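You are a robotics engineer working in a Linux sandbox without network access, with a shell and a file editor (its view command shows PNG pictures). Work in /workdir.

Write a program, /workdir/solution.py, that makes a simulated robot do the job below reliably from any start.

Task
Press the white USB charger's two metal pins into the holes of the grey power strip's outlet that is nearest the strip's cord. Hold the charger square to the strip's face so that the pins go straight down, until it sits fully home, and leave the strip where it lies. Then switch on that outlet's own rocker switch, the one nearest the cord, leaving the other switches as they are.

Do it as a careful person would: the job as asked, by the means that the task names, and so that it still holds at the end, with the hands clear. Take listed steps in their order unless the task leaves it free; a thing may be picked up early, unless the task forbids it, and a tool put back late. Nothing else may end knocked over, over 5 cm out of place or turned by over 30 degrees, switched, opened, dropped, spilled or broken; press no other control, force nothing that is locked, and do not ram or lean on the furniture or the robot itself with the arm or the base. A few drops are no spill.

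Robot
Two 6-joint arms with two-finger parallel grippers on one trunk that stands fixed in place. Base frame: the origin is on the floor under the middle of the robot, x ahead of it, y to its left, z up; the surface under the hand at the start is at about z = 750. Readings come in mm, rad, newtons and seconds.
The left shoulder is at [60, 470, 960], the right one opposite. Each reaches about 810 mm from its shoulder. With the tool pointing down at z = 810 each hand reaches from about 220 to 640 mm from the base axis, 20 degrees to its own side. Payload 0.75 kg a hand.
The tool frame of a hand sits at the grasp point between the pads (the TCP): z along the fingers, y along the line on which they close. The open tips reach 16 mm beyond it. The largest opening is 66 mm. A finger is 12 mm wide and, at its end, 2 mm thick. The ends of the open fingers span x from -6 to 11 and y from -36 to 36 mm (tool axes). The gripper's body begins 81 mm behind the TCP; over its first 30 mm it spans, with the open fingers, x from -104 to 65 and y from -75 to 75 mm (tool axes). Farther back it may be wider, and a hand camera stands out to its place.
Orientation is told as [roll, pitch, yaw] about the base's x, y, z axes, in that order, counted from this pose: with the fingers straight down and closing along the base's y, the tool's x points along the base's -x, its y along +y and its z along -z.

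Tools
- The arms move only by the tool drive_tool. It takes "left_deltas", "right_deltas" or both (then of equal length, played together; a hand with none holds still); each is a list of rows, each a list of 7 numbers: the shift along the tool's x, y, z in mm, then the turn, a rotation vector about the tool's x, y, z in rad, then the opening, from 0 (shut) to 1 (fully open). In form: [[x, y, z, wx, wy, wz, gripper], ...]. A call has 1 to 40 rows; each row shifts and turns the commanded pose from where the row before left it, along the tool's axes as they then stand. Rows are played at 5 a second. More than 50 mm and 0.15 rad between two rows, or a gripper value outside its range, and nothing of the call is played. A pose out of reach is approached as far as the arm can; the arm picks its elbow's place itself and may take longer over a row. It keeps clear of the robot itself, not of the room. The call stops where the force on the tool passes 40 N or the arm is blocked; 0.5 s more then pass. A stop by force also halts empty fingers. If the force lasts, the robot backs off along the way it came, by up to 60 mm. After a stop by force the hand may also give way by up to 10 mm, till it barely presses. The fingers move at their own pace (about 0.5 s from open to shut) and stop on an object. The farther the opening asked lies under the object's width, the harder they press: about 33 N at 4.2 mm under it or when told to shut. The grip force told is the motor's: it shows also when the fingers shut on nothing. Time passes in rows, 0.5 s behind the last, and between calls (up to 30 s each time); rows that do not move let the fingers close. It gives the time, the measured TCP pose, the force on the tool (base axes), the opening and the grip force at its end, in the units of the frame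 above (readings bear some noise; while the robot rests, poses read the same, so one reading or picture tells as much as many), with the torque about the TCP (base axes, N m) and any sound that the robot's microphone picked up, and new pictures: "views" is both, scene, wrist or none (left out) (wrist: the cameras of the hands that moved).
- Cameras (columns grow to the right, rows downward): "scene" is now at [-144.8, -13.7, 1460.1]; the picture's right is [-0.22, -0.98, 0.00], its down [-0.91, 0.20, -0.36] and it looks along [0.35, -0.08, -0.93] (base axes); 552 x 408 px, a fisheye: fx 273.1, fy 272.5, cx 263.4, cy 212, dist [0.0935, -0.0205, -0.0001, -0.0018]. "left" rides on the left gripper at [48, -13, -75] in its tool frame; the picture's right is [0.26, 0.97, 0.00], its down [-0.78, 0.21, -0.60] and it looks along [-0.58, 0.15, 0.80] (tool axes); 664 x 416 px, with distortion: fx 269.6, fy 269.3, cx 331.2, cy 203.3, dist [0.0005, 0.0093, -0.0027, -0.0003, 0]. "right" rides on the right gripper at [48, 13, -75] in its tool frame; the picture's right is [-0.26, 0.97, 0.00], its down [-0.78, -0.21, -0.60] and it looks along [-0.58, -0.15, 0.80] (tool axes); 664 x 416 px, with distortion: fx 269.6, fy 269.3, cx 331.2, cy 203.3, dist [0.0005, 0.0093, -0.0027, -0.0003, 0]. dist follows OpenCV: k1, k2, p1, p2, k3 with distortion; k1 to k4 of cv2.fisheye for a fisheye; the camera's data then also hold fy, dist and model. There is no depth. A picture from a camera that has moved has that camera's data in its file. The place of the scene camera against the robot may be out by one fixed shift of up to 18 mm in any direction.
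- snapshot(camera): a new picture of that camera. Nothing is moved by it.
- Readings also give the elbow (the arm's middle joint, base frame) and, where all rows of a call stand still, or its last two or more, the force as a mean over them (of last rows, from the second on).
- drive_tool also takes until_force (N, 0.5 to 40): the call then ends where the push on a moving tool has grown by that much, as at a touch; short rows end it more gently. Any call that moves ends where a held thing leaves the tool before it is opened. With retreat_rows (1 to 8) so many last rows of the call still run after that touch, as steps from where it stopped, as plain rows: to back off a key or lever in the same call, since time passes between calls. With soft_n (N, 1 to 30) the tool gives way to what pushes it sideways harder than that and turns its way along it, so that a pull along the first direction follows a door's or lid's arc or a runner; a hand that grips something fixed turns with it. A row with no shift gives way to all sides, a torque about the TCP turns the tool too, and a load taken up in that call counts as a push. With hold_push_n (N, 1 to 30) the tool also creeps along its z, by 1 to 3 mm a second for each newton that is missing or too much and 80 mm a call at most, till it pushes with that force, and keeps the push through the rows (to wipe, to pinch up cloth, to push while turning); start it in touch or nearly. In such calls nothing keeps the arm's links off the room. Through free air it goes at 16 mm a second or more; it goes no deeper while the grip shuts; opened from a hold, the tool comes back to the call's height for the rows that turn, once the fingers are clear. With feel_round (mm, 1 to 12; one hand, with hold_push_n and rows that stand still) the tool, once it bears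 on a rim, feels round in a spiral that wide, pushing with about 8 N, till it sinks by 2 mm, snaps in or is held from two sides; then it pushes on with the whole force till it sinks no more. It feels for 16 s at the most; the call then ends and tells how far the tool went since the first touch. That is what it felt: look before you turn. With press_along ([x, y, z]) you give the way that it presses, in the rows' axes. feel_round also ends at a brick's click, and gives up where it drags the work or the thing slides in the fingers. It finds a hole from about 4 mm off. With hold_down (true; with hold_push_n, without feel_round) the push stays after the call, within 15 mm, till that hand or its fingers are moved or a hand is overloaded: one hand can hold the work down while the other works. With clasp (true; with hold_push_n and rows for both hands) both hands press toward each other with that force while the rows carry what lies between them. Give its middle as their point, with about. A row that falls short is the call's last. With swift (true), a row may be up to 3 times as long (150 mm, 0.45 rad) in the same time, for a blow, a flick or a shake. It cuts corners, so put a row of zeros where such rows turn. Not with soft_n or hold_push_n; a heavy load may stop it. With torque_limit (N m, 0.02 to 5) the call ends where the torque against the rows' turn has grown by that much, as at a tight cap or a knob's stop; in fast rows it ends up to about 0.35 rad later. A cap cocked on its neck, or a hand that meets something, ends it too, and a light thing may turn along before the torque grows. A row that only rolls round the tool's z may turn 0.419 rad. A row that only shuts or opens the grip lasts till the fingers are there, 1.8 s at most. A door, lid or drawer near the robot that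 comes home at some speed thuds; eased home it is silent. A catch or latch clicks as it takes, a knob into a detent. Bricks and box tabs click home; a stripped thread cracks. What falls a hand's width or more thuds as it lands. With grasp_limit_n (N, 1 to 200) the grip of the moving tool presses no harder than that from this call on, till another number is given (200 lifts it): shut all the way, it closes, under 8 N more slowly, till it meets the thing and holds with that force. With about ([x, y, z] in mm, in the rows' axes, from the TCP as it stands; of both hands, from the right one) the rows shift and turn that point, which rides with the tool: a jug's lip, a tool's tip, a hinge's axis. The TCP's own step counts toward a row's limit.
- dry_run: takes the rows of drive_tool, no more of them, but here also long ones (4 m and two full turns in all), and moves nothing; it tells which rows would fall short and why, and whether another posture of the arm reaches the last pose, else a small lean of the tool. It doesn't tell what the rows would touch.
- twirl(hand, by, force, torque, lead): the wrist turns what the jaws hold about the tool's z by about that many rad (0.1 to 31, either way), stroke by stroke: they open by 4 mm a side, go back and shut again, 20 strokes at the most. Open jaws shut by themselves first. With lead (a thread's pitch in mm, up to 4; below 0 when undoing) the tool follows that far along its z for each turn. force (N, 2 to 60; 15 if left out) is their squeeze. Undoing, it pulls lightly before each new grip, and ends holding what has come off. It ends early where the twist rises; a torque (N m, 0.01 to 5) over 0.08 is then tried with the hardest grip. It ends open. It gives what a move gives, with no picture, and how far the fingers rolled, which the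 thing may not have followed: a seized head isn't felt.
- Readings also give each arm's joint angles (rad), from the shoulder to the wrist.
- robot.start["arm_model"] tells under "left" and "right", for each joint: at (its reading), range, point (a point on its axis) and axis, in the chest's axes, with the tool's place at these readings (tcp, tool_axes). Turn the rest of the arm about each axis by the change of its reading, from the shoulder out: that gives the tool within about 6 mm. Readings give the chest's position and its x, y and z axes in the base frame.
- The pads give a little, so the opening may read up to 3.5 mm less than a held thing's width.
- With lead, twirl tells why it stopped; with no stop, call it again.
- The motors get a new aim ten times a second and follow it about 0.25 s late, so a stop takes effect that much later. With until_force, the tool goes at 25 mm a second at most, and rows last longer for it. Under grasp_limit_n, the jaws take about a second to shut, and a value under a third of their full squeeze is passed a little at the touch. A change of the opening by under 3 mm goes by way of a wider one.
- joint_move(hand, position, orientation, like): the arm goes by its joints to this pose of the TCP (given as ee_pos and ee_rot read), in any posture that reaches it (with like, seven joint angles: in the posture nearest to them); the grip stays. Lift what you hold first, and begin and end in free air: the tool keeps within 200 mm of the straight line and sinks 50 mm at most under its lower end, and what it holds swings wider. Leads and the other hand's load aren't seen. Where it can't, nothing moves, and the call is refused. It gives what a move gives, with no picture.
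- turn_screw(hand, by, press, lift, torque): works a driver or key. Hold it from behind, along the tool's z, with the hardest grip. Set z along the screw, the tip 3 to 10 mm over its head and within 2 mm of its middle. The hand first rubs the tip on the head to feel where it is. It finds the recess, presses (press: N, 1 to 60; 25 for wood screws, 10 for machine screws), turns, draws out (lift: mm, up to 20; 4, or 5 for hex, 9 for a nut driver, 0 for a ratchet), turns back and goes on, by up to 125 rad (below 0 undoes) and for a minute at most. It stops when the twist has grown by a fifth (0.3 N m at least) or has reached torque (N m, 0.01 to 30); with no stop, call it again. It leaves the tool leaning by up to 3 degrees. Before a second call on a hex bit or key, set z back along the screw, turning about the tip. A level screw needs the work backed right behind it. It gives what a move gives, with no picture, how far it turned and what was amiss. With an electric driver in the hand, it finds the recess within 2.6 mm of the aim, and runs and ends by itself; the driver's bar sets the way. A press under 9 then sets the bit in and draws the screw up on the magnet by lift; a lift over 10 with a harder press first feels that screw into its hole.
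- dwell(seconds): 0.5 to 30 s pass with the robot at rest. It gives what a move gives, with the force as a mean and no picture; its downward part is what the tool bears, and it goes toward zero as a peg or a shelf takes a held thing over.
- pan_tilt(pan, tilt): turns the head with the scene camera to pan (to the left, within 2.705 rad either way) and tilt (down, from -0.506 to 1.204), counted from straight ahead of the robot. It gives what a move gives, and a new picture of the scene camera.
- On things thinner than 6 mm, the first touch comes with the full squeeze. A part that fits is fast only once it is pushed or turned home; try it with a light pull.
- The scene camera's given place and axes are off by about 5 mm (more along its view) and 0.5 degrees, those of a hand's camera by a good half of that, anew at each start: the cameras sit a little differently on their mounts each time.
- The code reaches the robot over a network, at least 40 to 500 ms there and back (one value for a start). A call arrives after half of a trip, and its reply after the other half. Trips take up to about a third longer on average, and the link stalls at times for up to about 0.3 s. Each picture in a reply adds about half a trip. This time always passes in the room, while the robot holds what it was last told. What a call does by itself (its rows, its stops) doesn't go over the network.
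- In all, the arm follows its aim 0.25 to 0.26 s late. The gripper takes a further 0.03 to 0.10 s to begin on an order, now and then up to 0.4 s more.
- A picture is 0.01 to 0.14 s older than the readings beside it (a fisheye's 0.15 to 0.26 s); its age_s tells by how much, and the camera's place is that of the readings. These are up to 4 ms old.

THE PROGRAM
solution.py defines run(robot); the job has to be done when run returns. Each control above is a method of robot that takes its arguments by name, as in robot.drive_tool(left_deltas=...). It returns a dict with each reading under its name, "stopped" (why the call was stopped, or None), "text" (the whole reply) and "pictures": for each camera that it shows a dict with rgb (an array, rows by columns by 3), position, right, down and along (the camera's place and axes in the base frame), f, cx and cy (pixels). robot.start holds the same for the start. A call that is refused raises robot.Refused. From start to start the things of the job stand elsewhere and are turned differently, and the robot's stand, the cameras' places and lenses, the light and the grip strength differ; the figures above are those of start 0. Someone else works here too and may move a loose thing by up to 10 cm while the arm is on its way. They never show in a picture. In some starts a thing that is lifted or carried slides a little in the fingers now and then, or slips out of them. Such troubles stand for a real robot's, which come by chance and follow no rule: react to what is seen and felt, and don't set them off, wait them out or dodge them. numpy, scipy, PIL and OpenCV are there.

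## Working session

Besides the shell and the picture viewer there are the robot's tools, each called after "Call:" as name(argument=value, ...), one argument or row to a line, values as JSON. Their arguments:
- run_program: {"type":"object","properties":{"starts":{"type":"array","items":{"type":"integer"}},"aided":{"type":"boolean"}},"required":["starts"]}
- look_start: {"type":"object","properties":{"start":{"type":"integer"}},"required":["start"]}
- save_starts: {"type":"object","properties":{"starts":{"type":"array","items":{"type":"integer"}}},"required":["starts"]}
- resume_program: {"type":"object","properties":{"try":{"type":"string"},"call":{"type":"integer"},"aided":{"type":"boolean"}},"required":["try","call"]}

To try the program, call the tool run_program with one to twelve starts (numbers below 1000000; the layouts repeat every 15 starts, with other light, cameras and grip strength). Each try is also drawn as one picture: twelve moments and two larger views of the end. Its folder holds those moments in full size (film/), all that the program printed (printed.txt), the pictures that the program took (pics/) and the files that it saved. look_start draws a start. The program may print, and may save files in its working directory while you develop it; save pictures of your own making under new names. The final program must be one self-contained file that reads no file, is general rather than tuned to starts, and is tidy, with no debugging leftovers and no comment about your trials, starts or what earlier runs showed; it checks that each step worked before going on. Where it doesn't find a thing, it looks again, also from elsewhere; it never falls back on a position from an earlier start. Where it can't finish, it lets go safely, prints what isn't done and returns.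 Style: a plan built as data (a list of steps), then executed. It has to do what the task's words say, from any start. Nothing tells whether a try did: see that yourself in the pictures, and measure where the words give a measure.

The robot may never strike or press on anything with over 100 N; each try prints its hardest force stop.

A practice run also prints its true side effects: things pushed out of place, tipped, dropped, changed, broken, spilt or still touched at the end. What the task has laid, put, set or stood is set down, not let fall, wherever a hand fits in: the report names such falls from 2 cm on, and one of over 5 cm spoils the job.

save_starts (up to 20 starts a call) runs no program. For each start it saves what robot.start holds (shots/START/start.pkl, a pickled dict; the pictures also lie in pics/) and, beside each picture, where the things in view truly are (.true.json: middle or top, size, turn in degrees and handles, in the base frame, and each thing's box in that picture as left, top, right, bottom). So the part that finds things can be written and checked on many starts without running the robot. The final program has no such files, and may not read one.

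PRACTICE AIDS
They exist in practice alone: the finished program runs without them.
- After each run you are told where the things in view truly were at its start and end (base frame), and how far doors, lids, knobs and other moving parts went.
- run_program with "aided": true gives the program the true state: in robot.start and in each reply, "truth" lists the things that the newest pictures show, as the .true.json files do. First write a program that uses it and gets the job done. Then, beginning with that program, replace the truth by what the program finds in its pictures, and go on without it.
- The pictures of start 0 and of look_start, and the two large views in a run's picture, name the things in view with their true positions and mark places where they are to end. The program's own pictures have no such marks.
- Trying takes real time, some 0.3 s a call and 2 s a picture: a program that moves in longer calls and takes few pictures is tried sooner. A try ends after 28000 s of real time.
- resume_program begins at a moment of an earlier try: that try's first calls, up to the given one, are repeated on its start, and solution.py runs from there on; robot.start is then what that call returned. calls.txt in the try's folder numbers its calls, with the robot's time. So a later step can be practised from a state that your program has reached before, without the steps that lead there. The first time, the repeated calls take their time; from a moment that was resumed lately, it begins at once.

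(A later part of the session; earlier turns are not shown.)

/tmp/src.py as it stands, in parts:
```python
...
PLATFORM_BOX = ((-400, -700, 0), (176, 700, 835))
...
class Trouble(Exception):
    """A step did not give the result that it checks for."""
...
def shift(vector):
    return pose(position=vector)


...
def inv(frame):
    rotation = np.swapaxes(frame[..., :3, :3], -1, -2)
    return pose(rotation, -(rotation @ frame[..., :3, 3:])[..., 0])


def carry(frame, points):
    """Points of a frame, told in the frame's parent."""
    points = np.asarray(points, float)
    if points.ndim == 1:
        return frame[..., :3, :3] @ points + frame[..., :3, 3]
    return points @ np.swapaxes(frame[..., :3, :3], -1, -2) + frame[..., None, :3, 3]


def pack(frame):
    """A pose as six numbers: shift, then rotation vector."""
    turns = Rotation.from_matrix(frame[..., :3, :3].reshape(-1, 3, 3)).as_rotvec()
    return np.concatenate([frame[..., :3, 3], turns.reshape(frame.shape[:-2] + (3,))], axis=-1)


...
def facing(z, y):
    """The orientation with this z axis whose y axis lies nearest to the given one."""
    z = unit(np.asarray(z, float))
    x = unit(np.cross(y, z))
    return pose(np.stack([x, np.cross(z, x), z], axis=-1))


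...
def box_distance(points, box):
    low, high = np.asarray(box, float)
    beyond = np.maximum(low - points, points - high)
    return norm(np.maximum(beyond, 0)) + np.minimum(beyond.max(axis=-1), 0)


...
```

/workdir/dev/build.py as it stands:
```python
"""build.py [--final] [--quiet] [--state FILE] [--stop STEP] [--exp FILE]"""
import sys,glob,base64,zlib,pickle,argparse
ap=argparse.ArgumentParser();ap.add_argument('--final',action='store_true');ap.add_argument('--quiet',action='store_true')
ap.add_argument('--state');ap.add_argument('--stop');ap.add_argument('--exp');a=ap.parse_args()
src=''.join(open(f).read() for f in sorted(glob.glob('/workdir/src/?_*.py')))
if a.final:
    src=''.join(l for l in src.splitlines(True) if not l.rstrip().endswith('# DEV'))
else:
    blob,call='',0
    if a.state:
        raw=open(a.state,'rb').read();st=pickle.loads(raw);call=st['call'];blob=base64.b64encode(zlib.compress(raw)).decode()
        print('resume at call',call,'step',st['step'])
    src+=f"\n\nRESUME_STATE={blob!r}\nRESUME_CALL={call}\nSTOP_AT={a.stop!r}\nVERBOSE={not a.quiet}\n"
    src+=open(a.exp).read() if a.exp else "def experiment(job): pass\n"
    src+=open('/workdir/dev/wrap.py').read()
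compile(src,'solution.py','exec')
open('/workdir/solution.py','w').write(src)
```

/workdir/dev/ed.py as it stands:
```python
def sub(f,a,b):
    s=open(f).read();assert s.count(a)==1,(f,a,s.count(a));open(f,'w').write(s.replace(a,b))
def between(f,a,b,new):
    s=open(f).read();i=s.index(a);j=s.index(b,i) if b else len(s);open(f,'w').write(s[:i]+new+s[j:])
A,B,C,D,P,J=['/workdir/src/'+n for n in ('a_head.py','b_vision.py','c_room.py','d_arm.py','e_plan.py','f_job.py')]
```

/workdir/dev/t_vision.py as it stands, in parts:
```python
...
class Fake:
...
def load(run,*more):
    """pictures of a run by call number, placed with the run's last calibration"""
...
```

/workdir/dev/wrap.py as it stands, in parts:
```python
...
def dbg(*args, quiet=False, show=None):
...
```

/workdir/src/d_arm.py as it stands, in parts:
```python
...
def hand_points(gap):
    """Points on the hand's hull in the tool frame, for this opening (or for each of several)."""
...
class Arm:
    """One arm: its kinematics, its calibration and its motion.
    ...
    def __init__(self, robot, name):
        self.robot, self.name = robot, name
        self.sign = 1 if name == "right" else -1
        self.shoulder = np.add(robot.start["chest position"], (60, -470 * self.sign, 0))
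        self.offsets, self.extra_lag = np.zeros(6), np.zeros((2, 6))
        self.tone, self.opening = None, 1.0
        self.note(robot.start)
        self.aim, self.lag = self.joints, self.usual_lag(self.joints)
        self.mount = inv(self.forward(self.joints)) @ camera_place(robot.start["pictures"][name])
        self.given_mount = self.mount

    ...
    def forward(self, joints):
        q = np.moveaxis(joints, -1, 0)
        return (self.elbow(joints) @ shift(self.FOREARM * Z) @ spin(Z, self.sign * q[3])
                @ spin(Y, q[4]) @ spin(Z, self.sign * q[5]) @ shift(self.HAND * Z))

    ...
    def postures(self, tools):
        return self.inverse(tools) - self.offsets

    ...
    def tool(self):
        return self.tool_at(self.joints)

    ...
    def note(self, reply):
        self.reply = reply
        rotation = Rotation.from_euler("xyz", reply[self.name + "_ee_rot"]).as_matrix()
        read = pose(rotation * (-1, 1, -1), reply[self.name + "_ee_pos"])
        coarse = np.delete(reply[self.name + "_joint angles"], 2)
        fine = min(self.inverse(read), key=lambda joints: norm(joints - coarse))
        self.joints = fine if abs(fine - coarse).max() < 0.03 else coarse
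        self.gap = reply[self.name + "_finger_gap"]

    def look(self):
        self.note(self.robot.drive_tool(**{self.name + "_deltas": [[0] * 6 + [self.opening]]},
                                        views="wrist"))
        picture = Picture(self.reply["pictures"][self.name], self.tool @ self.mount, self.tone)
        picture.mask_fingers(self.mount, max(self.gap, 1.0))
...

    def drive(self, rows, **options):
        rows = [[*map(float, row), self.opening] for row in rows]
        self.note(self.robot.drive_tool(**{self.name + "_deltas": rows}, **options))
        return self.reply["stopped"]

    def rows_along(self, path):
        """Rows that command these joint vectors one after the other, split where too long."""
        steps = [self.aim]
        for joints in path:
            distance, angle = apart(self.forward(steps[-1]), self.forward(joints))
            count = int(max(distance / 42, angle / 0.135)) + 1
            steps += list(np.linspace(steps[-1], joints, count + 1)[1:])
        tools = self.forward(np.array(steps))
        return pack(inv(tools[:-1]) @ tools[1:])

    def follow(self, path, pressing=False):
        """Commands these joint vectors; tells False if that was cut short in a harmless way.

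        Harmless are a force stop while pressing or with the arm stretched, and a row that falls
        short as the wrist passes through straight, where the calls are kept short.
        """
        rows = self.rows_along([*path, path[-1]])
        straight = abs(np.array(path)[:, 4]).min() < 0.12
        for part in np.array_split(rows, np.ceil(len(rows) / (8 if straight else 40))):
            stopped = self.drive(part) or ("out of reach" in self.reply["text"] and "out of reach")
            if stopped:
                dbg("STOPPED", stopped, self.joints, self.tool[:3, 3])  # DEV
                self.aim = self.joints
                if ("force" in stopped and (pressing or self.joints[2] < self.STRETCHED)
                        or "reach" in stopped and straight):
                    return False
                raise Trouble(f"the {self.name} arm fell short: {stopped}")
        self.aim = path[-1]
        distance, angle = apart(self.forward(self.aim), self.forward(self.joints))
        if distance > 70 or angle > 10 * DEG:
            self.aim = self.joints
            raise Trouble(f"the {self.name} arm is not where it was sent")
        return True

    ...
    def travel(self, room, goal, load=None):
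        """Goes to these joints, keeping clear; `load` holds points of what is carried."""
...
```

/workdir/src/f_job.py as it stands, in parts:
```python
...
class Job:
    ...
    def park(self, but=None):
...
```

```bash
cd /workdir; awk '/^\[326\]/{f=1} /^\[377\]/{f=0} f' runs/017_start60/debug.txt | cut -c1-200; python3 - <<'EOF'
import pickle,numpy as np
np.set_printoptions(precision=2,suppress=True,linewidth=200)
L=pickle.load(open('/workdir/runs/017_start60/log.pkl','rb'))
for c,n,kw,r in L:
    if 346<=c<=367:
        t=[ (x['name'][:5],x['centre']) for x in r.get('truth') or [] if x['name'] in ('power strip','USB charger')]
        print(c,n,len(kw.get('left_deltas',[])),r['left_joint angles'],r['left_force'],t,[l for l in r['text'].split('\n') if 'reach' in l or 'heard' in l])
        if c in (358,359): print(np.array(kw['left_deltas']))
EOF
```

```text
[326]      glide left [ 1.12 -0.73 -0.75] 0.13 dq [ 0.13  4.49 -5.07 -0.88 -0.63 -1.08] lag [ -3.21 -38.72   2.98   1.57   9.46  -3.58]
[327] grip 30.80 0.91 1.00 [ 0.12  1.02 -0.01  0.23  0.28 -0.18]
[327] == bring it to the outlet
[327]      way left None spare 10.03 -7.97 to [ 1.23  0.47  1.96  1.29 -0.39 -0.96]
[327]      way left 0 spare 20.35 0 to [ 1.23  0.47  1.96  1.29 -0.39 -0.96]
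[331]      travel left [ 0.84 -0.22 -4.9 ]
[331] == steer the pins over the holes
[332] grip 30.80 0.91 0.98 [ 0.15  0.6  -2.09  5.4  -0.15 -0.54]
[332] slid 2.64 5.43 [-13.7   93.14  28.11] [1.7 inf]
[332] outlet 11 [-0.33  0.04 -0.09 -0.01 -0.01  0.11]
[332]    tips [ 1.33  1.17 18.28] [ 5.96 -0.84 -0.44]
[333]      glide left [ 0.33  0.55 -4.65] 0.91 dq [  1.95  11.53  -6.33  21.77  -2.43 -25.32] lag [  0.33  -6.37  12.32 -23.01  -2.48  25.5 ]
[334]      glide left [-0.78  1.73 -5.7 ] 0.64 dq [ 1.92 10.77  0.87  6.04 -3.32 -2.29] lag [ -4.44 -33.27  11.45 -29.05   2.45  26.38]
[335]      glide left [-0.97  0.72 -5.45] 0.71 dq [  0.23  11.21   1.14 -13.57  -1.12   6.36] lag [ -4.81 -45.31   1.24 -14.06   6.71  13.1 ]
[336]      glide left [ 0.24  0.88 -0.47] 0.81 dq [ 0.13 -0.07  0.72  8.57 -0.8   6.2 ] lag [ -2.13 -46.06   1.93 -19.43   1.8   21.9 ]
[337] grip 30.80 0.91 0.98 [ 0.17  0.52 -2.11  5.39 -0.11 -0.25]
[337] slid 2.70 5.40 [-13.28  93.29  28.12] [1.71  inf]
[337] outlet 10 [ 0.3  -0.11 -0.15  0.08 -0.02  0.06]
[337]    tips [-0.18 -0.06 11.06] [-0.09  0.76  0.79]
[338]      glide left [ 0.61  0.01 -0.97] 0.37 dq [ -3.65   2.24   0.71 -17.58   2.42   9.91] lag [-1.17 -8.61  1.23 -5.06 -4.9   8.05]
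[339]      glide left [ 0.82 -0.79  1.46] 1.25 dq [ 0.2  -0.89 -3.67  7.77 -1.33 12.95] lag [ 1.05 -7.73 -4.75 -9.63 -3.88 10.02]
[340]      glide left [-0.48 -0.07  0.28] 0.66 dq [  0.26  -0.76   2.57 -10.37  -1.78  20.83] lag [-0.22 -6.97  8.88 -2.46 -2.1   5.33]
[341] grip 30.80 0.91 0.95 [ 0.09  0.89 -2.12  5.62 -0.08 -0.75]
[341] slid 2.56 5.67 [-14.    92.91  27.8 ] [1.84  inf]
[341] outlet 9 [-0.41  0.27 -0.02  0.17  0.03 -0.06]
[341]    tips [-0.77  0.84  2.93] [ 0.08  0.61 -0.28]
[342]      glide left [ 1.26  0.94 -0.99] 1.02 dq [-3.21  1.06 -1.35  7.04  4.04  8.7 ] lag [ 4.25 -8.02 -3.4  -6.31 -6.15 10.28]
[343]      glide left [1.48 0.33 0.38] 0.26 dq [-1.97  0.48 -1.23  2.2  -2.51 -4.74] lag [  6.37 -46.54  10.12 -11.72  -3.63  15.01]
[344]      glide left [-1.14 -1.2   0.19] 0.54 dq [-0.08 -1.42 -1.86 -3.34  9.26 -2.84] lag [  6.45 -45.13  12.41  -8.37  -2.55  14.06]
[345]      glide left [-0.03  1.16 -0.14] 0.14 dq [ 0.01 -0.91  4.8  -5.42 -4.67  6.48] lag [ 2.75 -7.11  8.06  0.23 -3.1   6.64]
[346]      glide left [-0.24  0.66 -0.81] 0.24 dq [-0.16  0.22  1.4   1.61  1.38  2.05] lag [ 3.01 -7.33 -4.8  -1.19  0.75 12.96]
[347] grip 30.80 0.90 0.93 [ 0.09  0.85 -2.12  5.48 -0.1  -0.77]
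[347] slid 2.55 5.53 [-14.02  92.88  28.03] [1.74  inf]
[347] outlet 8 [-0.35  0.12 -0.31  0.12 -0.02 -0.11]
[347]    tips [0.14 0.47 2.28] [0.04 0.16 0.01]
[347] == set the pins into the holes
[348]      press 0 [-0.61 -1.91 13.98] [-3.0, 12.1, 7.7] []
[349]      press 0 [-0.06 -2.97 13.73] [-0.9, 0.4, 8.0] []
[350]      press 1.50 [ 0.19 -0.8  11.72] [1.7, -3.4, 5.3] []
[351]      press 1.50 [ 0.27 -0.52 10.51] [-0.8, -1.9, 7.2] []
[352]      press 1.50 [ 0.17 -0.39  9.99] [-2.3, 5.2, 10.4] []
[353]      press 3.00 [ 0.07 -0.48  6.86] [-1.7, 7.2, 11.4] []
[354]      press 3.00 [ 0.18 -0.67  6.1 ] [-1.4, 0.1, 13.3] []
[355]      press 6.00 [ 0.14 -0.93  5.63] [-3.6, 12.4, 18.6] []
[356] grip 30.80 0.89 0.06 [ 0.26  0.81 -2.06  5.29 -0.33  0.4 ]
[356]    depth [-0.57 -0.77 -8.39]
[356] == press the charger in
[357]      press 6 [ 0.21 -0.93  5.34] [0.1, -1.4, 15.0] []
[358]      press 9 [ 0.42 -1.05  4.79] [-0.6, 7.0, 20.3] []
[359] STOPPED out of reach [ 1.26  0.59  1.99  0.92 -0.55 -0.54] [298.63  -0.1  807.5 ]
[359] TROUBLE the left arm fell short: out of reach
[359] == find the strip
[362]      glide left [ -6.51  11.25 -24.13] 0.36 dq [   7.3    38.46   49.79 -127.26  -45.11  154.41] lag [  -4.46  -83.58  -41.73  126.07   45.86 -141.44]
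[363]      glide left [ -7.08  -0.94 -11.95] 1.36 dq [  8.73  24.95  15.52 -98.92 -11.53 118.44] lag [  -9.51  -77.91  -60.51  126.55   44.06 -142.96]
[364]      glide left [ -2.77   1.17 -11.55] 1.30 dq [  -1.57   23.52   16.31 -103.68   -9.14  122.77] lag [  -8.09  -76.2   -54.39  131.63   41.59 -147.72]
[364]      way left None spare 10.95 0 to [ 0.09 -0.39  2.05  0.01  1.46  0.07]
[365] STOPPED out of reach [ 0.95  0.32  2.07 -0.07 -0.04  0.37] [350.24  68.38 863.32]
[365]      way left None spare 44.05 0 to [ 0.09 -0.39  2.05  0.01  1.46  0.07]
[366] STOPPED out of reach [ 0.93  0.29  2.08 -0.2  -0.02  0.49] [358.26  77.17 871.65]
[366]      way left None spare 58.48 0 to [ 0.09 -0.39  2.05  0.01  1.46  0.07]
[367] STOPPED out of reach [ 0.92  0.27  2.08 -0.24  0.    0.53] [361.83  82.95 875.87]
[367]      way left None spare 66.22 0 to [ 0.09 -0.39  2.05  0.01  1.46  0.07]
[370]      travel left [-1.74  2.26  3.4 ]
[374]      way left None spare 58.96 0 to [0.77 0.42 1.25 0.08 1.42 0.03]
[375]      travel left [-0.14  1.99  6.36]
[376] strip 12 [314.38  15.09 782.49] False
[376] == calibrate the arms
[376] == find the charger
[376]      way left None spare 65.59 0 to [ 0.09 -0.39  2.05  0.01  1.46  0.07]
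346 drive_tool 2 [1.255, 0.546, 0.0, 2.002, 0.96, -0.531, -0.592] [-5.4, 12.1, 5.4] [('USB c', [304.0, -7.0, 812.0]), ('power', [368.0, 40.0, 766.0])] []
347 drive_tool 1 [1.255, 0.546, 0.0, 2.002, 0.96, -0.531, -0.592] [-5.9, 10.5, 4.2] [('USB c', [304.0, -7.0, 812.0]), ('power', [368.0, 40.0, 766.0])] []
348 drive_tool 6 [1.258, 0.559, 0.0, 1.99, 0.965, -0.532, -0.592] [-3.0, 12.1, 7.7] [('USB c', [304.0, -10.0, 809.0]), ('power', [368.0, 40.0, 766.0])] []
349 drive_tool 6 [1.258, 0.562, 0.0, 1.99, 0.946, -0.539, -0.578] [-0.9, 0.4, 8.0] [('USB c', [304.0, -10.0, 809.0]), ('power', [368.0, 40.0, 766.0])] []
350 drive_tool 6 [1.257, 0.564, 0.0, 1.995, 0.949, -0.541, -0.576] [1.7, -3.4, 5.3] [('USB c', [304.0, -8.0, 807.0]), ('power', [368.0, 40.0, 766.0])] []
351 drive_tool 6 [1.257, 0.565, 0.0, 1.995, 0.941, -0.541, -0.571] [-0.8, -1.9, 7.2] [('USB c', [304.0, -8.0, 806.0]), ('power', [368.0, 40.0, 766.0])] []
352 drive_tool 6 [1.257, 0.567, 0.0, 1.995, 0.937, -0.543, -0.567] [-2.3, 5.2, 10.4] [('USB c', [304.0, -8.0, 805.0]), ('power', [368.0, 40.0, 766.0])] []
353 drive_tool 6 [1.257, 0.576, 0.0, 1.993, 0.934, -0.548, -0.56] [-1.7, 7.2, 11.4] [('USB c', [304.0, -8.0, 803.0]), ('power', [368.0, 40.0, 766.0])] []
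354 drive_tool 6 [1.255, 0.579, 0.0, 1.995, 0.913, -0.548, -0.541] [-1.4, 0.1, 13.3] [('USB c', [304.0, -8.0, 802.0]), ('power', [368.0, 40.0, 766.0])] []
355 drive_tool 6 [1.257, 0.581, 0.0, 1.991, 0.927, -0.55, -0.553] [-3.6, 12.4, 18.6] [('USB c', [304.0, -8.0, 801.0]), ('power', [368.0, 40.0, 766.0])] []
356 drive_tool 1 [1.257, 0.581, 0.0, 1.991, 0.927, -0.55, -0.555] [-3.4, 11.6, 18.9] [('USB c', [304.0, -8.0, 801.0]), ('power', [368.0, 40.0, 766.0])] []
357 drive_tool 6 [1.255, 0.583, 0.0, 1.997, 0.901, -0.555, -0.529] [0.1, -1.4, 15.0] [('USB c', [305.0, -9.0, 801.0]), ('power', [368.0, 39.0, 766.0])] []
358 drive_tool 6 [1.257, 0.585, 0.0, 1.991, 0.916, -0.552, -0.543] [-0.6, 7.0, 20.3] [('USB c', [305.0, -9.0, 800.0]), ('power', [368.0, 39.0, 766.0])] []
[[ 4.45 -1.81  1.74  0.    0.01 -0.    0.  ]
 [ 0.92  0.15  0.4  -0.    0.    0.    0.  ]
 [ 0.92  0.15  0.41 -0.    0.    0.    0.  ]
 [ 0.    0.    0.    0.    0.    0.    0.  ]
 [ 0.    0.    0.    0.    0.    0.    0.  ]
 [ 0.    0.    0.    0.    0.    0.    0.  ]]
359 drive_tool 6 [1.257, 0.59, 0.0, 1.991, 0.913, -0.552, -0.536] [2.3, -0.5, 19.5] [('USB c', [304.0, -8.0, 798.0]), ('power', [368.0, 40.0, 767.0])] ["left hand out of reach, approached as far as the arm can: row 1 (row 1: the arm would meet the robot's body; short by 10.0 mm and 0.017 rad)", 'heard: snap']
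[[13.15  3.62 -0.1  -0.01  0.03  0.01  0.  ]
 [ 0.97  0.15  0.31  0.    0.    0.    0.  ]
 [ 0.97  0.15  0.31  0.    0.    0.    0.  ]
 [ 0.    0.    0.    0.    0.    0.    0.  ]
 [ 0.    0.    0.    0.    0.    0.    0.  ]
 [ 0.    0.    0.    0.    0.    0.    0.  ]]
360 drive_tool 4 [1.255, 0.59, 0.0, 1.993, 0.909, -0.552, -0.527] [3.1, -5.1, 8.0] [('USB c', [304.0, -8.0, 797.0]), ('power', [368.0, 40.0, 766.0])] []
361 drive_tool 3 [1.255, 0.59, 0.0, 1.991, 0.916, -0.55, -0.538] [-0.3, 2.8, -0.7] [('USB c', [304.0, -8.0, 797.0]), ('power', [368.0, 40.0, 766.0])] ["left hand out of reach, approached as far as the arm can: row 1 (row 1: the arm can't take that pose from this posture; short by 0.0 mm and 0.052 rad)"]
362 drive_tool 10 [1.264, 0.492, 0.0, 2.049, 1.0, -0.527, -0.616] [4.3, -12.7, -10.8] [('USB c', [304.0, -8.0, 797.0]), ('power', [368.0, 40.0, 766.0])] []
363 drive_tool 6 [1.264, 0.478, 0.0, 2.016, 1.026, -0.492, -0.653] [-2.1, 1.7, -8.7] [('USB c', [304.0, -8.0, 797.0]), ('power', [368.0, 40.0, 766.0])] []
364 drive_tool 4 [1.255, 0.478, 0.0, 2.014, 1.026, -0.49, -0.653] [-0.4, -2.7, -10.8] [('USB c', [304.0, -8.0, 797.0]), ('power', [368.0, 40.0, 766.0])] []
365 drive_tool 7 [0.951, 0.316, 0.0, 2.073, -0.075, -0.045, 0.372] [7.5, -11.9, -8.7] [('USB c', [320.0, 8.0, 797.0]), ('power', [383.0, 54.0, 766.0])] ["left hand out of reach, approached as far as the arm can: row 7 (row 7: the arm can't take that pose from this posture; short by 16.0 mm and 0.035 rad)"]
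366 drive_tool 8 [0.929, 0.29, 0.0, 2.075, -0.202, -0.017, 0.492] [7.8, -10.9, -7.9] [('USB c', [320.0, 8.0, 797.0]), ('power', [383.0, 54.0, 766.0])] ["left hand out of reach, approached as far as the arm can: row 1 (row 1: the arm can't take that pose from this posture; short by 12.0 mm and 0.017 rad)"]
367 drive_tool 8 [0.918, 0.274, 0.0, 2.079, -0.239, 0.0, 0.525] [7.6, -9.4, -7.6] [('USB c', [320.0, 8.0, 797.0]), ('power', [383.0, 54.0, 766.0])] ["left hand out of reach, approached as far as the arm can: row 1 (row 1: the arm can't take that pose from this posture; short by 17.0 mm and 0.035 rad)"]
```

```bash
cd /workdir; python3 - <<'EOF'
import pickle,numpy as np,glob,re,collections
L=pickle.load(open('/workdir/runs/017_start60/log.pkl','rb'))
for c,n,kw,r in L:
    if c in (359,361): print(c,[k for k in r if k not in ('text','truth')][-8:],r['stopped']);print(r['text'][:420])
EOF
grep -h -i -E "dry|joint_move|until" runs/00*/calls.txt | cut -c1-150 | head -20; grep -l -E "dry_run|joint_move|until_force" runs/*/solution.py | head; grep -c "STOPPED" runs/01[3-7]*/debug.txt | grep -v ":0"; grep -H "STOPPED" runs/01[3-7]*/debug.txt | cut -c1-170 | head -40
```

```text
359 ['right_joint angles', 'right_elbow', "left joints allow a turn about the tool's z of", 'chest position', 'chest axes', 'head pan, tilt', 'heard', 'pictures'] None
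time: 802.6
left_ee_pos: [299.8, 0.9, 812.0]
left_ee_rot: [0.011, -0.988, -0.747]
left_force: [2.3, -0.5, 19.5]
left_torque: [-0.14, 0.06, 0.07]
left_finger_gap: 30.8
left_grasp_force: 33.1
left_joint angles: [1.257, 0.59, 0.0, 1.991, 0.913, -0.552, -0.536]
left_elbow: [126.9, 263.9, 1176.1]
left hand out of reach, approached as far as the arm can: row 1 (row 1: the arm would meet the robot's body; short by 10.0 mm a
361 ['right_grasp_force', 'right_joint angles', 'right_elbow', "left joints allow a turn about the tool's z of", 'chest position', 'chest axes', 'head pan, tilt', 'pictures'] None
time: 805.8
left_ee_pos: [300.1, 1.5, 811.2]
left_ee_rot: [0.009, -0.984, -0.743]
left_force: [-0.3, 2.8, -0.7]
left_mean force: [-1.32, 3.09, -0.62]
left_torque: [-0.15, -0.34, 0.09]
left_finger_gap: 57.9
left_grasp_force: 0.0
left_joint angles: [1.255, 0.59, 0.0, 1.991, 0.916, -0.55, -0.538]
left_elbow: [126.9, 263.9, 1176.1]
left hand out of reach, approached as far as the arm can: row 1 (row 1: the arm can't take
46 70.5 s dry_run
58 105.0 s dry_run
60 105.9 s dry_run
62 106.9 s dry_run
64 107.8 s dry_run
66 108.8 s dry_run
68 109.7 s dry_run
70 110.7 s dry_run
72 111.6 s dry_run
74 112.6 s dry_run
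76 113.5 s dry_run
78 114.5 s dry_run
80 115.5 s dry_run
82 116.4 s dry_run
84 117.4 s dry_run
86 118.3 s dry_run
88 119.3 s dry_run
90 120.2 s dry_run
92 121.2 s dry_run
94 122.1 s dry_run
runs/007_start14/solution.py
runs/008_start14/solution.py
runs/015_start39/debug.txt:2
runs/015_start43/debug.txt:1
runs/017_start60/debug.txt:5
runs/015_start39/debug.txt:[72] STOPPED stopped in row 2 (right hand): the held thing left the tool; the commanded pose is now the measured one [ 0.63  0.78  1.29  0.6   
runs/015_start39/debug.txt:[108] STOPPED stopped in row 1 (left hand): the held thing left the tool; the commanded pose is now the measured one [0.84 0.81 1.19 0.22 0.55 
runs/015_start43/debug.txt:[69] STOPPED out of reach [ 0.82  0.56  1.76 -2.22 -0.01 -0.71] [444.57  38.05 842.21]
runs/017_start60/debug.txt:[281] STOPPED out of reach [0.97 0.36 2.07 0.85 0.   0.3 ] [332.82  67.54 837.77]
runs/017_start60/debug.txt:[359] STOPPED out of reach [ 1.26  0.59  1.99  0.92 -0.55 -0.54] [298.63  -0.1  807.5 ]
runs/017_start60/debug.txt:[365] STOPPED out of reach [ 0.95  0.32  2.07 -0.07 -0.04  0.37] [350.24  68.38 863.32]
runs/017_start60/debug.txt:[366] STOPPED out of reach [ 0.93  0.29  2.08 -0.2  -0.02  0.49] [358.26  77.17 871.65]
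runs/017_start60/debug.txt:[367] STOPPED out of reach [ 0.92  0.27  2.08 -0.24  0.    0.53] [361.83  82.95 875.87]
```

```bash
cd /workdir; cat > dev/exp_sync.py <<'EOF'
def experiment(job):
    job.park()
    arm = job.arms[0]; r = job.robot
    def tell(tag, reply=None):
        reply = reply or arm.reply
        odd = [l for l in reply["text"].split("\n") if not l.startswith(("left_", "right_", "time", "chest", "head", "left joints", "right joints"))]
        print(tag, "stopped:", reply["stopped"], odd, "z", reply["left_ee_pos"], "F", reply["left_force"], "lag", np.round(1e3 * (arm.aim - arm.joints)))
    def lags(tag):
        base = arm.aim
        out = []
        for s in (1, -1):
            arm.follow([base + s * 0.07]); arm.follow([base]); out.append(np.round(1e3 * (arm.aim - arm.joints)))
        print(tag, "lags after coming down / up", *out)
    arm.drive(np.zeros((1, 6))); arm.aim = arm.joints
    arm.travel(job.room, arm.postures(shift((380, 200, 950)) @ facing(-Z + 0.4 * X, Y))[0])
    lags("plain")
    print(r.dry_run(left_deltas=[[0] * 6 + [1]])["text"][:400])
    for k in range(3):
        up = arm.forward(arm.joints)[:3, :3].T @ (Z * (1 if k != 1 else -1))
        arm.drive([[*(up * 2), 0, 0, 0]] * 12, until_force=0.5); arm.aim = arm.joints; tell("until")
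        lags("after until")
    for k in range(2):
        arm.note(r.joint_move(hand="left", position=arm.reply["left_ee_pos"], orientation=arm.reply["left_ee_rot"])); arm.aim = arm.joints; tell("joint_move")
        lags("after joint_move")
    arm.drive(np.zeros((2, 6)), soft_n=30); tell("soft"); lags("after soft (aim kept)")
    for k in range(2):
        arm.drive([[0, 0, 0, 0, 0, 0.01]], torque_limit=0.02); tell("torque"); 
    arm.drive([[0, 0, 0, 0, 0, 0.02]] * 10, torque_limit=0.02); arm.aim = arm.joints; tell("torque"); lags("after torque")
EOF
python3 dev/build.py --quiet --stop "find the strip" --exp dev/exp_sync.py
```

```text
(no output)
```

Call:
run_program(
  starts=[60],
  aided=true,
)

```text
start 60: the program ran to its end; ended at 66 s after 48 calls; force stops 0; side effects: none; picture: runs/018_start60/film.png
truly, at the start (base frame, mm): USB charger middle [539.0, -43.0, 769.0], turned -163.0 degrees; power strip middle [368.0, 40.0, 766.0], turned 135.0 degrees; fifth outlet switch middle [325.0, -29.0, 784.0], turned to -11.0 degrees (shut -11.0, open 11.0); sealer outlet switch middle [356.0, 2.0, 784.0], turned to 11.0 degrees (shut -11.0, open 11.0); sticky label middle [469.0, -263.0, 752.0], turned -59.0 degrees; backing paper middle [469.0, -263.0, 750.0], turned -59.0 degrees; third outlet switch middle [386.0, 32.0, 784.0], turned to -11.0 degrees (shut -11.0, open 11.0); blue marker pen middle [597.0, -238.0, 822.0], turned -57.0 degrees; mesh pen holder middle [570.0, -266.0, 796.0], turned -86.0 degrees; second outlet switch middle [416.0, 63.0, 784.0], turned to 11.0 degrees (shut -11.0, open 11.0); blue marker cap middle [597.0, -254.0, 768.0], turned -57.0 degrees; first outlet switch middle [446.0, 94.0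, 784.0], turned to 11.0 degrees (shut -11.0, open 11.0); pillow biscuit middle [409.0, -479.0, 755.0], turned -69.0 degrees; pillow biscuit middle [440.0, -484.0, 767.0], turned 23.0 degrees; pillow biscuit middle [427.0, -485.0, 755.0], turned 16.0 degrees; chocolate tart middle [453.0, -482.0, 756.0], turned -72.0 degrees
truly, at the end (base frame, mm): USB charger middle [539.0, -43.0, 769.0], turned -163.0 degrees; power strip middle [368.0, 40.0, 766.0], turned 135.0 degrees; fifth outlet switch middle [325.0, -29.0, 784.0], turned to -11.0 degrees (shut -11.0, open 11.0); first outlet switch middle [446.0, 94.0, 784.0], turned to 11.0 degrees (shut -11.0, open 11.0); second outlet switch middle [416.0, 63.0, 784.0], turned to 11.0 degrees (shut -11.0, open 11.0); third outlet switch middle [386.0, 32.0, 784.0], turned to -11.0 degrees (shut -11.0, open 11.0); sealer outlet switch middle [356.0, 2.0, 784.0], turned to 11.0 degrees (shut -11.0, open 11.0); mix label middle [585.0, 270.0, 750.0], turned -78.0 degrees; backing paper middle [585.0, 270.0, 750.0], turned -78.0 degrees; pillow biscuit middle [409.0, -479.0, 755.0], turned -69.0 degrees; pillow biscuit middle [440.0, -484.0, 767.0], turned 23.0 degrees; pillow biscuit middle [434.0, -506.0, 765.0], turned 32.0 degrees; pillow biscuit middle [427.0, -485.0, 755.0], turned 16.0 degrees; pillow biscuit middle [432.0, -500.0, 755.0], turned 27.0 degrees; pillow biscuit middle [434.0, -517.0, 755.0], turned -3.0 degrees; chocolate tart middle [453.0, -482.0, 756.0], turned -72.0 degrees
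truly, parts that move: fifth outlet switch turns from -11 (shut) to 11 (open) degrees: -11 at the start, -11 to -11 on the way, -11 at the end; sealer outlet switch turns from -11 (shut) to 11 (open) degrees: 11 at the start, 11 to 11 on the way, 11 at the end; third outlet switch turns from -11 (shut) to 11 (open) degrees: -11 at the start, -11 to -11 on the way, -11 at the end; second outlet switch turns from -11 (shut) to 11 (open) degrees: 11 at the start, 11 to 11 on the way, 11 at the end; first outlet switch turns from -11 (shut) to 11 (open) degrees: 11 at the start, 11 to 11 on the way, 11 at the end
hanged by as much as was asked; the commanded pose now lies on the row's line, as far along as the tool got ["stopped in row 2 (left hand): the force on the tool changed by as much as was asked; the commanded pose now lies on the row's line, as far along as the tool got"] z [383.2, 196.7, 949.8] F [-1.3, 1.2, -0.3] lag [0. 0. 0. 0. 0. 0.]
after until lags after coming down / up [  7. -19.  -3. -14. -15.  19.] [ 4. 14.  6. -6. -1. 15.]
until stopped: stopped in row 3 (left hand): the force on the tool changed by as much as was asked; the commanded pose now lies on the row's line, as far along as the tool got ["stopped in row 3 (left hand): the force on the tool changed by as much as was asked; the commanded pose now lies on the row's line, as far along as the tool got"] z [382.9, 199.2, 954.8] F [-6.1, 8.0, -5.3] lag [0. 0. 0. 0. 0. 0.]
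after until lags after coming down / up [  7. -19.   1. -14. -18.  15.] [  4.   9.  16.  -5. -12.  15.]
until stopped: stopped in row 2 (left hand): the force on the tool changed by as much as was asked; the commanded pose now lies on the row's line, as far along as the tool got ["stopped in row 2 (left hand): the force on the tool changed by as much as was asked; the commanded pose now lies on the row's line, as far along as the tool got"] z [383.9, 199.9, 962.4] F [-2.1, 4.1, -2.7] lag [0. 0. 0. 0. 0. 0.]
after until lags after coming down / up [  1. -21.   5. -13. -29.   8.] [  3.   3.  30. -14. -23.  17.]
joint_move stopped: None [] z [386.1, 197.1, 970.5] F [0.2, -0.4, 5.0] lag [0. 0. 0. 0. 0. 0.]
after joint_move lags after coming down / up [ -4. -36. -12.  -8.  -6.  -4.] [  0. -10.  16.  -4.  -3.   1.]
joint_move stopped: None [] z [388.2, 193.9, 970.1] F [-0.1, 1.2, 3.2] lag [0. 0. 0. 0. 0. 0.]
after joint_move lags after coming down / up [ -1. -33. -14.  -5.  -4.  -4.] [  1.  15. -10.  -0.   0.   6.]
soft stopped: None [] z [386.0, 196.3, 972.5] F [1.0, -0.3, 4.3] lag [  0.  15. -11.  -1.   1.   5.]
after soft (aim kept) lags after coming down / up [ -0. -11. -30.  -6.  -8.   2.] [  1.  13. -15.   4.   7.  -2.]
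torque stopped: None [] z [385.2, 197.3, 969.7] F [2.9, -2.7, 5.1] lag [  0.  14. -20.   1.   6.   5.]
torque stopped: None [] z [384.2, 197.3, 969.1] F [-2.2, 3.7, 0.1] lag [ -0.  13. -20.  -3.   3.  17.]
torque stopped: None [] z [383.8, 197.8, 968.3] F [-5.9, 5.2, -0.9] lag [0. 0. 0. 0. 0. 0.]
after torque lags after coming down / up [ -2. -35.  -6.  -2.  -5.  -1.] [ 7. -5. 17. -1. -1.  8.]
calls 48 cpu 0
```

```bash
cd /workdir; head -c 1800 runs/018_start60/printed.txt
```

```text
plain lags after coming down / up [ -4. -30.  -8.   5. -11. -11.] [ -5.  -3.   7.  17.  -1. -14.]
every row is in reach
until stopped: stopped in row 2 (left hand): the force on the tool changed by as much as was asked; the commanded pose now lies on the row's line, as far along as the tool got ["stopped in row 2 (left hand): the force on the tool changed by as much as was asked; the commanded pose now lies on the row's line, as far along as the tool got"] z [383.2, 196.7, 949.8] F [-1.3, 1.2, -0.3] lag [0. 0. 0. 0. 0. 0.]
after until lags after coming down / up [  7. -19.  -3. -14. -15.  19.] [ 4. 14.  6. -6. -1. 15.]
until stopped: stopped in row 3 (left hand): the force on the tool changed by as much as was asked; the commanded pose now lies on the row's line, as far along as the tool got ["stopped in row 3 (left hand): the force on the tool changed by as much as was asked; the commanded pose now lies on the row's line, as far along as the tool got"] z [382.9, 199.2, 954.8] F [-6.1, 8.0, -5.3] lag [0. 0. 0. 0. 0. 0.]
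after until lags after coming down / up [  7. -19.   1. -14. -18.  15.] [  4.   9.  16.  -5. -12.  15.]
until stopped: stopped in row 2 (left hand): the force on the tool changed by as much as was asked; the commanded pose now lies on the row's line, as far along as the tool got ["stopped in row 2 (left hand): the force on the tool changed by as much as was asked; the commanded pose now lies on the row's line, as far along as the tool got"] z [383.9, 199.9, 962.4] F [-2.1, 4.1, -2.7] lag [0. 0. 0. 0. 0. 0.]
after until lags after coming down / up [  1. -21.   5. -13. -29.   8.] [  3.   3.  30. -14. -23.  17.]
joint_move stopped: None [] z [386.1, 197.1, 970.5] F [0.2, -0.4, 5.0] lag [0. 0. 0. 0. 0. 0.]
after joint_move lags after coming down / up [ -4. -
```

```bash
cd /workdir; sed -n 1,30p dev/t_vision.py; cat dev/t23.py | head -40
```

```text
import sys,pickle,time,json,glob
src=''.join(open(f).read() for f in sorted(glob.glob('/workdir/src/?_*.py')))
exec(compile(src,'src','exec'))
open('/tmp/src.py','w').write(src)
np.set_printoptions(precision=2,suppress=True,linewidth=200)
def truth(s):
    T={}
    for c in ['scene','left','right']:
        for t in json.load(open(f'/workdir/shots/{s}/pics/000_{c}.true.json'))['things']: T.setdefault(t['name'],t)
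    return T
def true_strip(T):
    h=(T['power strip']['yaw']-90)*DEG
    if 'fifth outlet switch' not in T: return flat_pose(*T['power strip']['centre'][:2],783,h)@shift((-79,18.5,0))
    return flat_pose(*T['fifth outlet switch']['centre'][:2],783,h)@shift((0,37,0))
class Fake:
    def __init__(s,start): s.start=start
def dbg(*a,**k): pass
def load(run,*more):
    """pictures of a run by call number, placed with the run's last calibration"""
    L=pickle.load(open(f'/workdir/runs/{run}/log.pkl','rb'))
    st=pickle.load(open(sorted(glob.glob(f'/workdir/runs/{run}/state_*.pkl'))[-1],'rb'))
    arms={n:Arm(Fake(L[0][3]),n) for n in ('left','right')}
    for a,o in zip(arms.values(),st['arms']): vars(a).update(o)
    for m in more: L+=pickle.load(open(f'/workdir/runs/{m}/log.pkl','rb'))[1:]
    P={}
    for n,name,kw,r in L[1:]:
        for h,a in arms.items():
            if h in r.get('pictures',{}) and h+'_deltas' in kw:
                a.note(r);P[n]=(lambda d=r['pictures'][h],pl=a.tool@a.mount,t=a.tone:Picture(d,pl,t)),r,a
    return P,st,L
exec(open('/workdir/dev/t_vision.py').read())
def state(run,call):
    L=pickle.load(open(f'/workdir/runs/{run}/log.pkl','rb'))
    st=pickle.load(open(f'/workdir/runs/{run}/state_{call:03d}.pkl','rb'))
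    job=Job(Fake(L[0][3]))
    vars(job.room).update(st['room'])
    for a,o in zip(job.arms,st['arms']): vars(a).update(o)
    def un(x):
        if isinstance(x,tuple) and len(x) and isinstance(x[0],str):
            return job.arms[x[1]=='right'] if x[0]=='ARM' else globals()[x[1]](*[un(v) for v in x[2]])
        return [un(v) for v in x] if isinstance(x,list) else x
    vars(job).update({k:un(v) for k,v in st['job'].items()})
    return job,L
def show_room(job,L,call,out,k=2.5):
    data=[r for n,name,kw,r in L if name=='pan_tilt' and n<=call][-1]['pictures']['scene']
    scene=Picture(data,camera_place(data));e=scene_error(scene,job.room.strip);scene.place=shift(-e)@scene.place
    im=cv2.resize(np.clip(scene.rgb*1.2,0,255).astype(np.uint8)[...,::-1],None,fx=k,fy=k,interpolation=cv2.INTER_CUBIC)
    grid,px=on_table(scene,job.room.table)
    for (h,d),col in zip(job.room.clutter,[(0,255,0),(0,255,255),(0,0,255)]):
        col={4:(0,255,0),40:(0,255,255),145:(0,0,255)}[h]
        for p in px[d==0]: cv2.circle(im,tuple(int(v) for v in (p+.5)*k),1,col,-1)
    for p in scene.see(carry(job.room.strip,box_corners(STRIP_BOX))): cv2.circle(im,tuple(int(v) for v in (p+.5)*k),2,(255,0,255),-1)
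    cv2.imwrite(out,im);print('scene error',e)
    return scene
if __name__=='__main__' and len(sys.argv)>2:
    job,L=state(sys.argv[1],int(sys.argv[2]));show_room(job,L,int(sys.argv[2]),'/tmp/m.png')
```

```bash
cd /workdir; cat > dev/t32.py <<'EOF'
import sys
args=sys.argv[1:];sys.argv=sys.argv[:1]
exec(open('/workdir/dev/t23.py').read())
for d in sorted(sum((glob.glob(f'/workdir/runs/{p}*') for p in args),[])):
    L=pickle.load(open(d+'/log.pkl','rb'))
    arms={n:Arm(Fake(L[0][3]),n) for n in ('left','right')}
    best=(1e9,)
    for n,name,kw,r in L[1:]:
        for h,a in arms.items():
            if h+'_deltas' in kw:
                a.note(r);hull=hand_points(a.gap);p=carry(a.forward(a.joints),hull);dd=box_distance(p,PLATFORM_BOX)
                if dd.min()<best[0]: best=(dd.min().round(1),n,h,hull[dd.argmin()],p[dd.argmin()])
    if best[0]<70: print(d.split('/')[-1],best)
EOF
python3 dev/t32.py 011 013 014 015 016 017
```

```text
011_start0 (np.float64(22.8), 103, 'right', array([ 22., -76., -81.]), array([197.21,  -7.2 , 843.39]))
011_start7 (np.float64(15.7), 149, 'left', array([  22.,  -76., -104.]), array([188.12, 145.15, 844.95]))
013_start16 (np.float64(48.0), 73, 'right', array([ 22.,  76., -81.]), array([221.66,  33.12, 849.96]))
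013_start26 (np.float64(30.4), 102, 'left', array([ -22.,   76., -104.]), array([205.81, -82.86, 841.04]))
014_start30 (np.float64(16.0), 222, 'right', array([ 22., -76., -81.]), array([191.77,  -4.07, 837.78]))
014_start31 (np.float64(59.0), 43, 'left', array([ 22.,  76., -81.]), array([196.89,  75.58, 890.22]))
014_start34 (np.float64(47.3), 64, 'right', array([-22., -76., -81.]), array([ 223.29, -164.53,  828.02]))
014_start35 (np.float64(35.7), 91, 'left', array([ -22.,   76., -104.]), array([ 210.99, -119.29,  842.1 ]))
014_start37 (np.float64(16.2), 96, 'left', array([ 22., -76., -81.]), array([192.11, 125.04, 836.58]))
014_start40 (np.float64(24.3), 128, 'left', array([  22.,  -76., -104.]), array([199.9 , 117.21, 839.44]))
014_start44 (np.float64(32.0), 36, 'right', array([  8.5 , -34.95,  16.  ]), array([161.02,  34.68, 867.  ]))
015_start32 (np.float64(68.6), 89, 'left', array([-22.,  76., -81.]), array([244.57, -47.56, 834.11]))
015_start36 (np.float64(26.8), 142, 'left', array([ 22., -76., -81.]), array([197.51, 210.19, 850.93]))
015_start38 (np.float64(9.5), 120, 'left', array([  22.,  -76., -104.]), array([185.47, 168.69, 832.58]))
015_start39 (np.float64(57.5), 20, 'left', array([ 22.,  76., -81.]), array([164.59, 108.63, 892.45]))
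015_start41 (np.float64(29.6), 89, 'left', array([ -22.,   76., -104.]), array([205.47, -82.74, 837.44]))
015_start42 (np.float64(40.2), 91, 'left', array([-105.,   26., -135.]), array([216.17,   6.95, 824.8 ]))
015_start44 (np.float64(29.0), 40, 'right', array([  8.5 , -34.95,  16.  ]), array([161.47,  31.68, 864.04]))
016_start45 (np.float64(27.5), 89, 'right', array([ 22., -76., -81.]), array([198.2 ,  -6.56, 851.16]))
016_start46 (np.float64(47.1), 65, 'right', array([ 22.,  76., -81.]), array([220.5 ,  30.86, 850.52]))
016_start49 (np.float64(48.5), 73, 'right', array([-22., -76., -81.]), array([ 224.46, -163.59,  820.51]))
016_start50 (np.float64(41.2), 99, 'left', array([-105.,   26., -135.]), array([217.22, -24.64, 825.35]))
016_start51 (np.float64(28.0), 133, 'left', array([ 22., -76., -81.]), array([199.23, 210.79, 850.56]))
016_start52 (np.float64(11.7), 100, 'left', array([  22.,  -76., -104.]), array([185.1 , 147.3 , 842.38]))
016_start53 (np.float64(24.5), 216, 'left', array([  22.,  -76., -104.]), array([192.59, 158.61, 853.04]))
016_start54 (np.float64(58.8), 20, 'left', array([ 22.,  76., -81.]), array([161.76, 103.37, 893.8 ]))
016_start55 (np.float64(23.0), 125, 'left', array([  22.,  -76., -104.]), array([198.77, 117.52, 838.16]))
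016_start56 (np.float64(46.6), 91, 'left', array([-22.,  76., -81.]), array([222.62, -48.39, 830.16]))
017_start57 (np.float64(54.9), 276, 'left', array([-105.,   26., -102.]), array([220.47,  24.08, 867.17]))
017_start59 (np.float64(8.5), 237, 'right', array([12.,  6.,  4.]), array([184.47,  14.56, 825.11]))
017_start60 (np.float64(13.8), 359, 'left', array([ 22., -76., -81.]), array([189.57,  -1.81, 837.75]))
017_start61 (np.float64(31.9), 36, 'left', array([ 8.5, 35. , 16. ]), array([190.54,  11.17, 863.36]))
017_start62 (np.float64(67.5), 158, 'left', array([ -22.,   76., -104.]), array([242.13, -22.59, 848.66]))
```

```bash
cd /workdir; cat > /tmp/e1.py <<'EOF'
exec(open('/workdir/dev/ed.py').read())
sub(D,'''        self.tone, self.opening = None, 1.0
''','''        self.tone, self.opening = None, 1.0
        self.adrift = False  # whether a row out of reach has left the commanded pose unknown
''')
sub(D,'''        self.gap = reply[self.name + "_finger_gap"]

    def look(self):
        self.note(self.robot.drive_tool(**{self.name + "_deltas": [[0] * 6 + [self.opening]]},
                                        views="wrist"))
''','''        self.gap = reply[self.name + "_finger_gap"]

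    def look(self):
        self.drive(np.zeros((1, 6)), views="wrist")
''')
between(D,'    def drive(self, rows, **options):','    def rows_along','''    def drive(self, rows, **options):
        """Plays these rows; tells why they fell short, if they did."""
        rows = [[*map(float, row), self.opening] for row in rows]
        self.note(self.robot.drive_tool(**{self.name + "_deltas": rows}, **options))
        stopped = self.reply["stopped"]
        if not stopped and "out of reach" in self.reply["text"]:
            stopped, self.adrift = "out of reach", True
        if stopped:
            dbg("STOPPED", stopped, self.joints, self.tool[:3, 3])  # DEV
            self.aim = self.joints
        return stopped

    def settle(self):
        """Makes the pose in which the tool stands the commanded one."""
        position, orientation, like = (self.reply[self.name + reading]
                                       for reading in ("_ee_pos", "_ee_rot", "_joint angles"))
        with suppress(self.robot.Refused):
            before = self.tool  # DEV
            self.note(self.robot.joint_move(hand=self.name, position=position,
                                            orientation=orientation, like=like))
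            self.aim, self.adrift = self.joints, False
            dbg("STOPPED settled", pack(inv(before) @ self.tool), self.reply[self.name + "_force"])  # DEV

''')
between(D,'    def follow(self, path, pressing=False):','        self.aim = path[-1]','''    def follow(self, path, pressing=False):
        """Commands these joint vectors; tells False if that was cut short in a harmless way.

        Harmless are any stop while pressing, a force stop with the arm stretched, and a row that
        falls short as the wrist passes through straight, where the calls are kept short.
        """
        if self.adrift:
            self.settle()
        rows = self.rows_along([*path, path[-1]])
        straight = abs(np.array(path)[:, 4]).min() < 0.12
        for part in np.array_split(rows, np.ceil(len(rows) / (8 if straight else 40))):
            stopped = self.drive(part)
            if stopped:
                if ("force" in stopped and (pressing or self.joints[2] < self.STRETCHED)
                        or "reach" in stopped and (pressing or straight)):
                    return False
                raise Trouble(f"the {self.name} arm fell short: {stopped}")
''')
sub(D,"Harmless are any stop while pressing, a force stop with the arm stretched, and a row that\n        falls short as the wrist passes through straight, where the calls are kept short.","Harmless are a force stop while pressing or with the arm stretched, and a row out of reach\n        while pressing or as the wrist passes through straight, where the calls are kept short.")
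EOF
python3 /tmp/e1.py; python3 dev/build.py --quiet --state runs/017_start60/state_356.pkl
```

```text
resume at call 356 step press the charger in
```

Call:
resume_program(
  try="runs/017_start60",
  call=356,
  aided=true,
)

```text
start 60: the program ran to its end; ended at 913 s after 51 calls; force stops 0; side effects: none; picture: runs/019_start60/film.png
truly, at the start (base frame, mm): USB charger middle [539.0, -43.0, 769.0], turned -163.0 degrees; power strip middle [368.0, 40.0, 766.0], turned 135.0 degrees; fifth outlet switch middle [325.0, -29.0, 784.0], turned to -11.0 degrees (shut -11.0, open 11.0); sealer outlet switch middle [356.0, 2.0, 784.0], turned to 11.0 degrees (shut -11.0, open 11.0); sticky label middle [469.0, -263.0, 752.0], turned -59.0 degrees; backing paper middle [469.0, -263.0, 750.0], turned -59.0 degrees; third outlet switch middle [386.0, 32.0, 784.0], turned to -11.0 degrees (shut -11.0, open 11.0); blue marker pen middle [597.0, -238.0, 822.0], turned -57.0 degrees; mesh pen holder middle [570.0, -266.0, 796.0], turned -86.0 degrees; second outlet switch middle [416.0, 63.0, 784.0], turned to 11.0 degrees (shut -11.0, open 11.0); blue marker cap middle [597.0, -254.0, 768.0], turned -57.0 degrees; first outlet switch middle [446.0, 94.0, 784.0], turned to 11.0 degrees (shut -11.0, open 11.0); pillow biscuit middle [409.0, -479.0, 755.0], turned -69.0 degrees; pillow biscuit middle [440.0, -484.0, 767.0], turned 23.0 degrees; pillow biscuit middle [427.0, -485.0, 755.0], turned 16.0 degrees; chocolate tart middle [453.0, -482.0, 756.0], turned -72.0 degrees
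truly, at the end (base frame, mm): USB charger middle [304.0, -8.0, 797.0], turned 136.0 degrees; power strip middle [368.0, 40.0, 766.0], turned 135.0 degrees; fifth outlet switch middle [325.0, -29.0, 784.0], turned to 11.0 degrees (shut -11.0, open 11.0); pillow biscuit middle [409.0, -479.0, 755.0], turned -69.0 degrees; pillow biscuit middle [440.0, -484.0, 767.0], turned 23.0 degrees; pillow biscuit middle [434.0, -506.0, 765.0], turned 32.0 degrees; pillow biscuit middle [427.0, -485.0, 755.0], turned 16.0 degrees; pillow biscuit middle [432.0, -500.0, 755.0], turned 27.0 degrees; pillow biscuit middle [434.0, -517.0, 755.0], turned -3.0 degrees; chocolate tart middle [453.0, -482.0, 756.0], turned -72.0 degrees; chocolate tart middle [460.0, -532.0, 766.0], turned -33.0 degrees; pillow biscuit middle [454.0, -510.0, 755.0], turned 20.0 degrees; pillow biscuit middle [449.0, -536.0, 755.0], turned -68.0 degrees; pillow biscuit middle [443.0, -556.0, 755.0], turned -102.0 degrees; pillow biscuit middle [471.0, -505.0, 755.0], turned -2.0 degrees; pillow biscuit middle [487.0, -496.0, 755.0], turned -52.0 degrees
truly, parts that move: fifth outlet switch turns from -11 (shut) to 11 (open) degrees: -11 at the start, -11 to 11 on the way, 11 at the end; sealer outlet switch turns from -11 (shut) to 11 (open) degrees: 11 at the start, 11 to 11 on the way, 11 at the end; third outlet switch turns from -11 (shut) to 11 (open) degrees: -11 at the start, -11 to -11 on the way, -11 at the end; second outlet switch turns from -11 (shut) to 11 (open) degrees: 11 at the start, 11 to 11 on the way, 11 at the end; first outlet switch turns from -11 (shut) to 11 (open) degrees: 11 at the start, 11 to 11 on the way, 11 at the end
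calls 407 cpu 6
```

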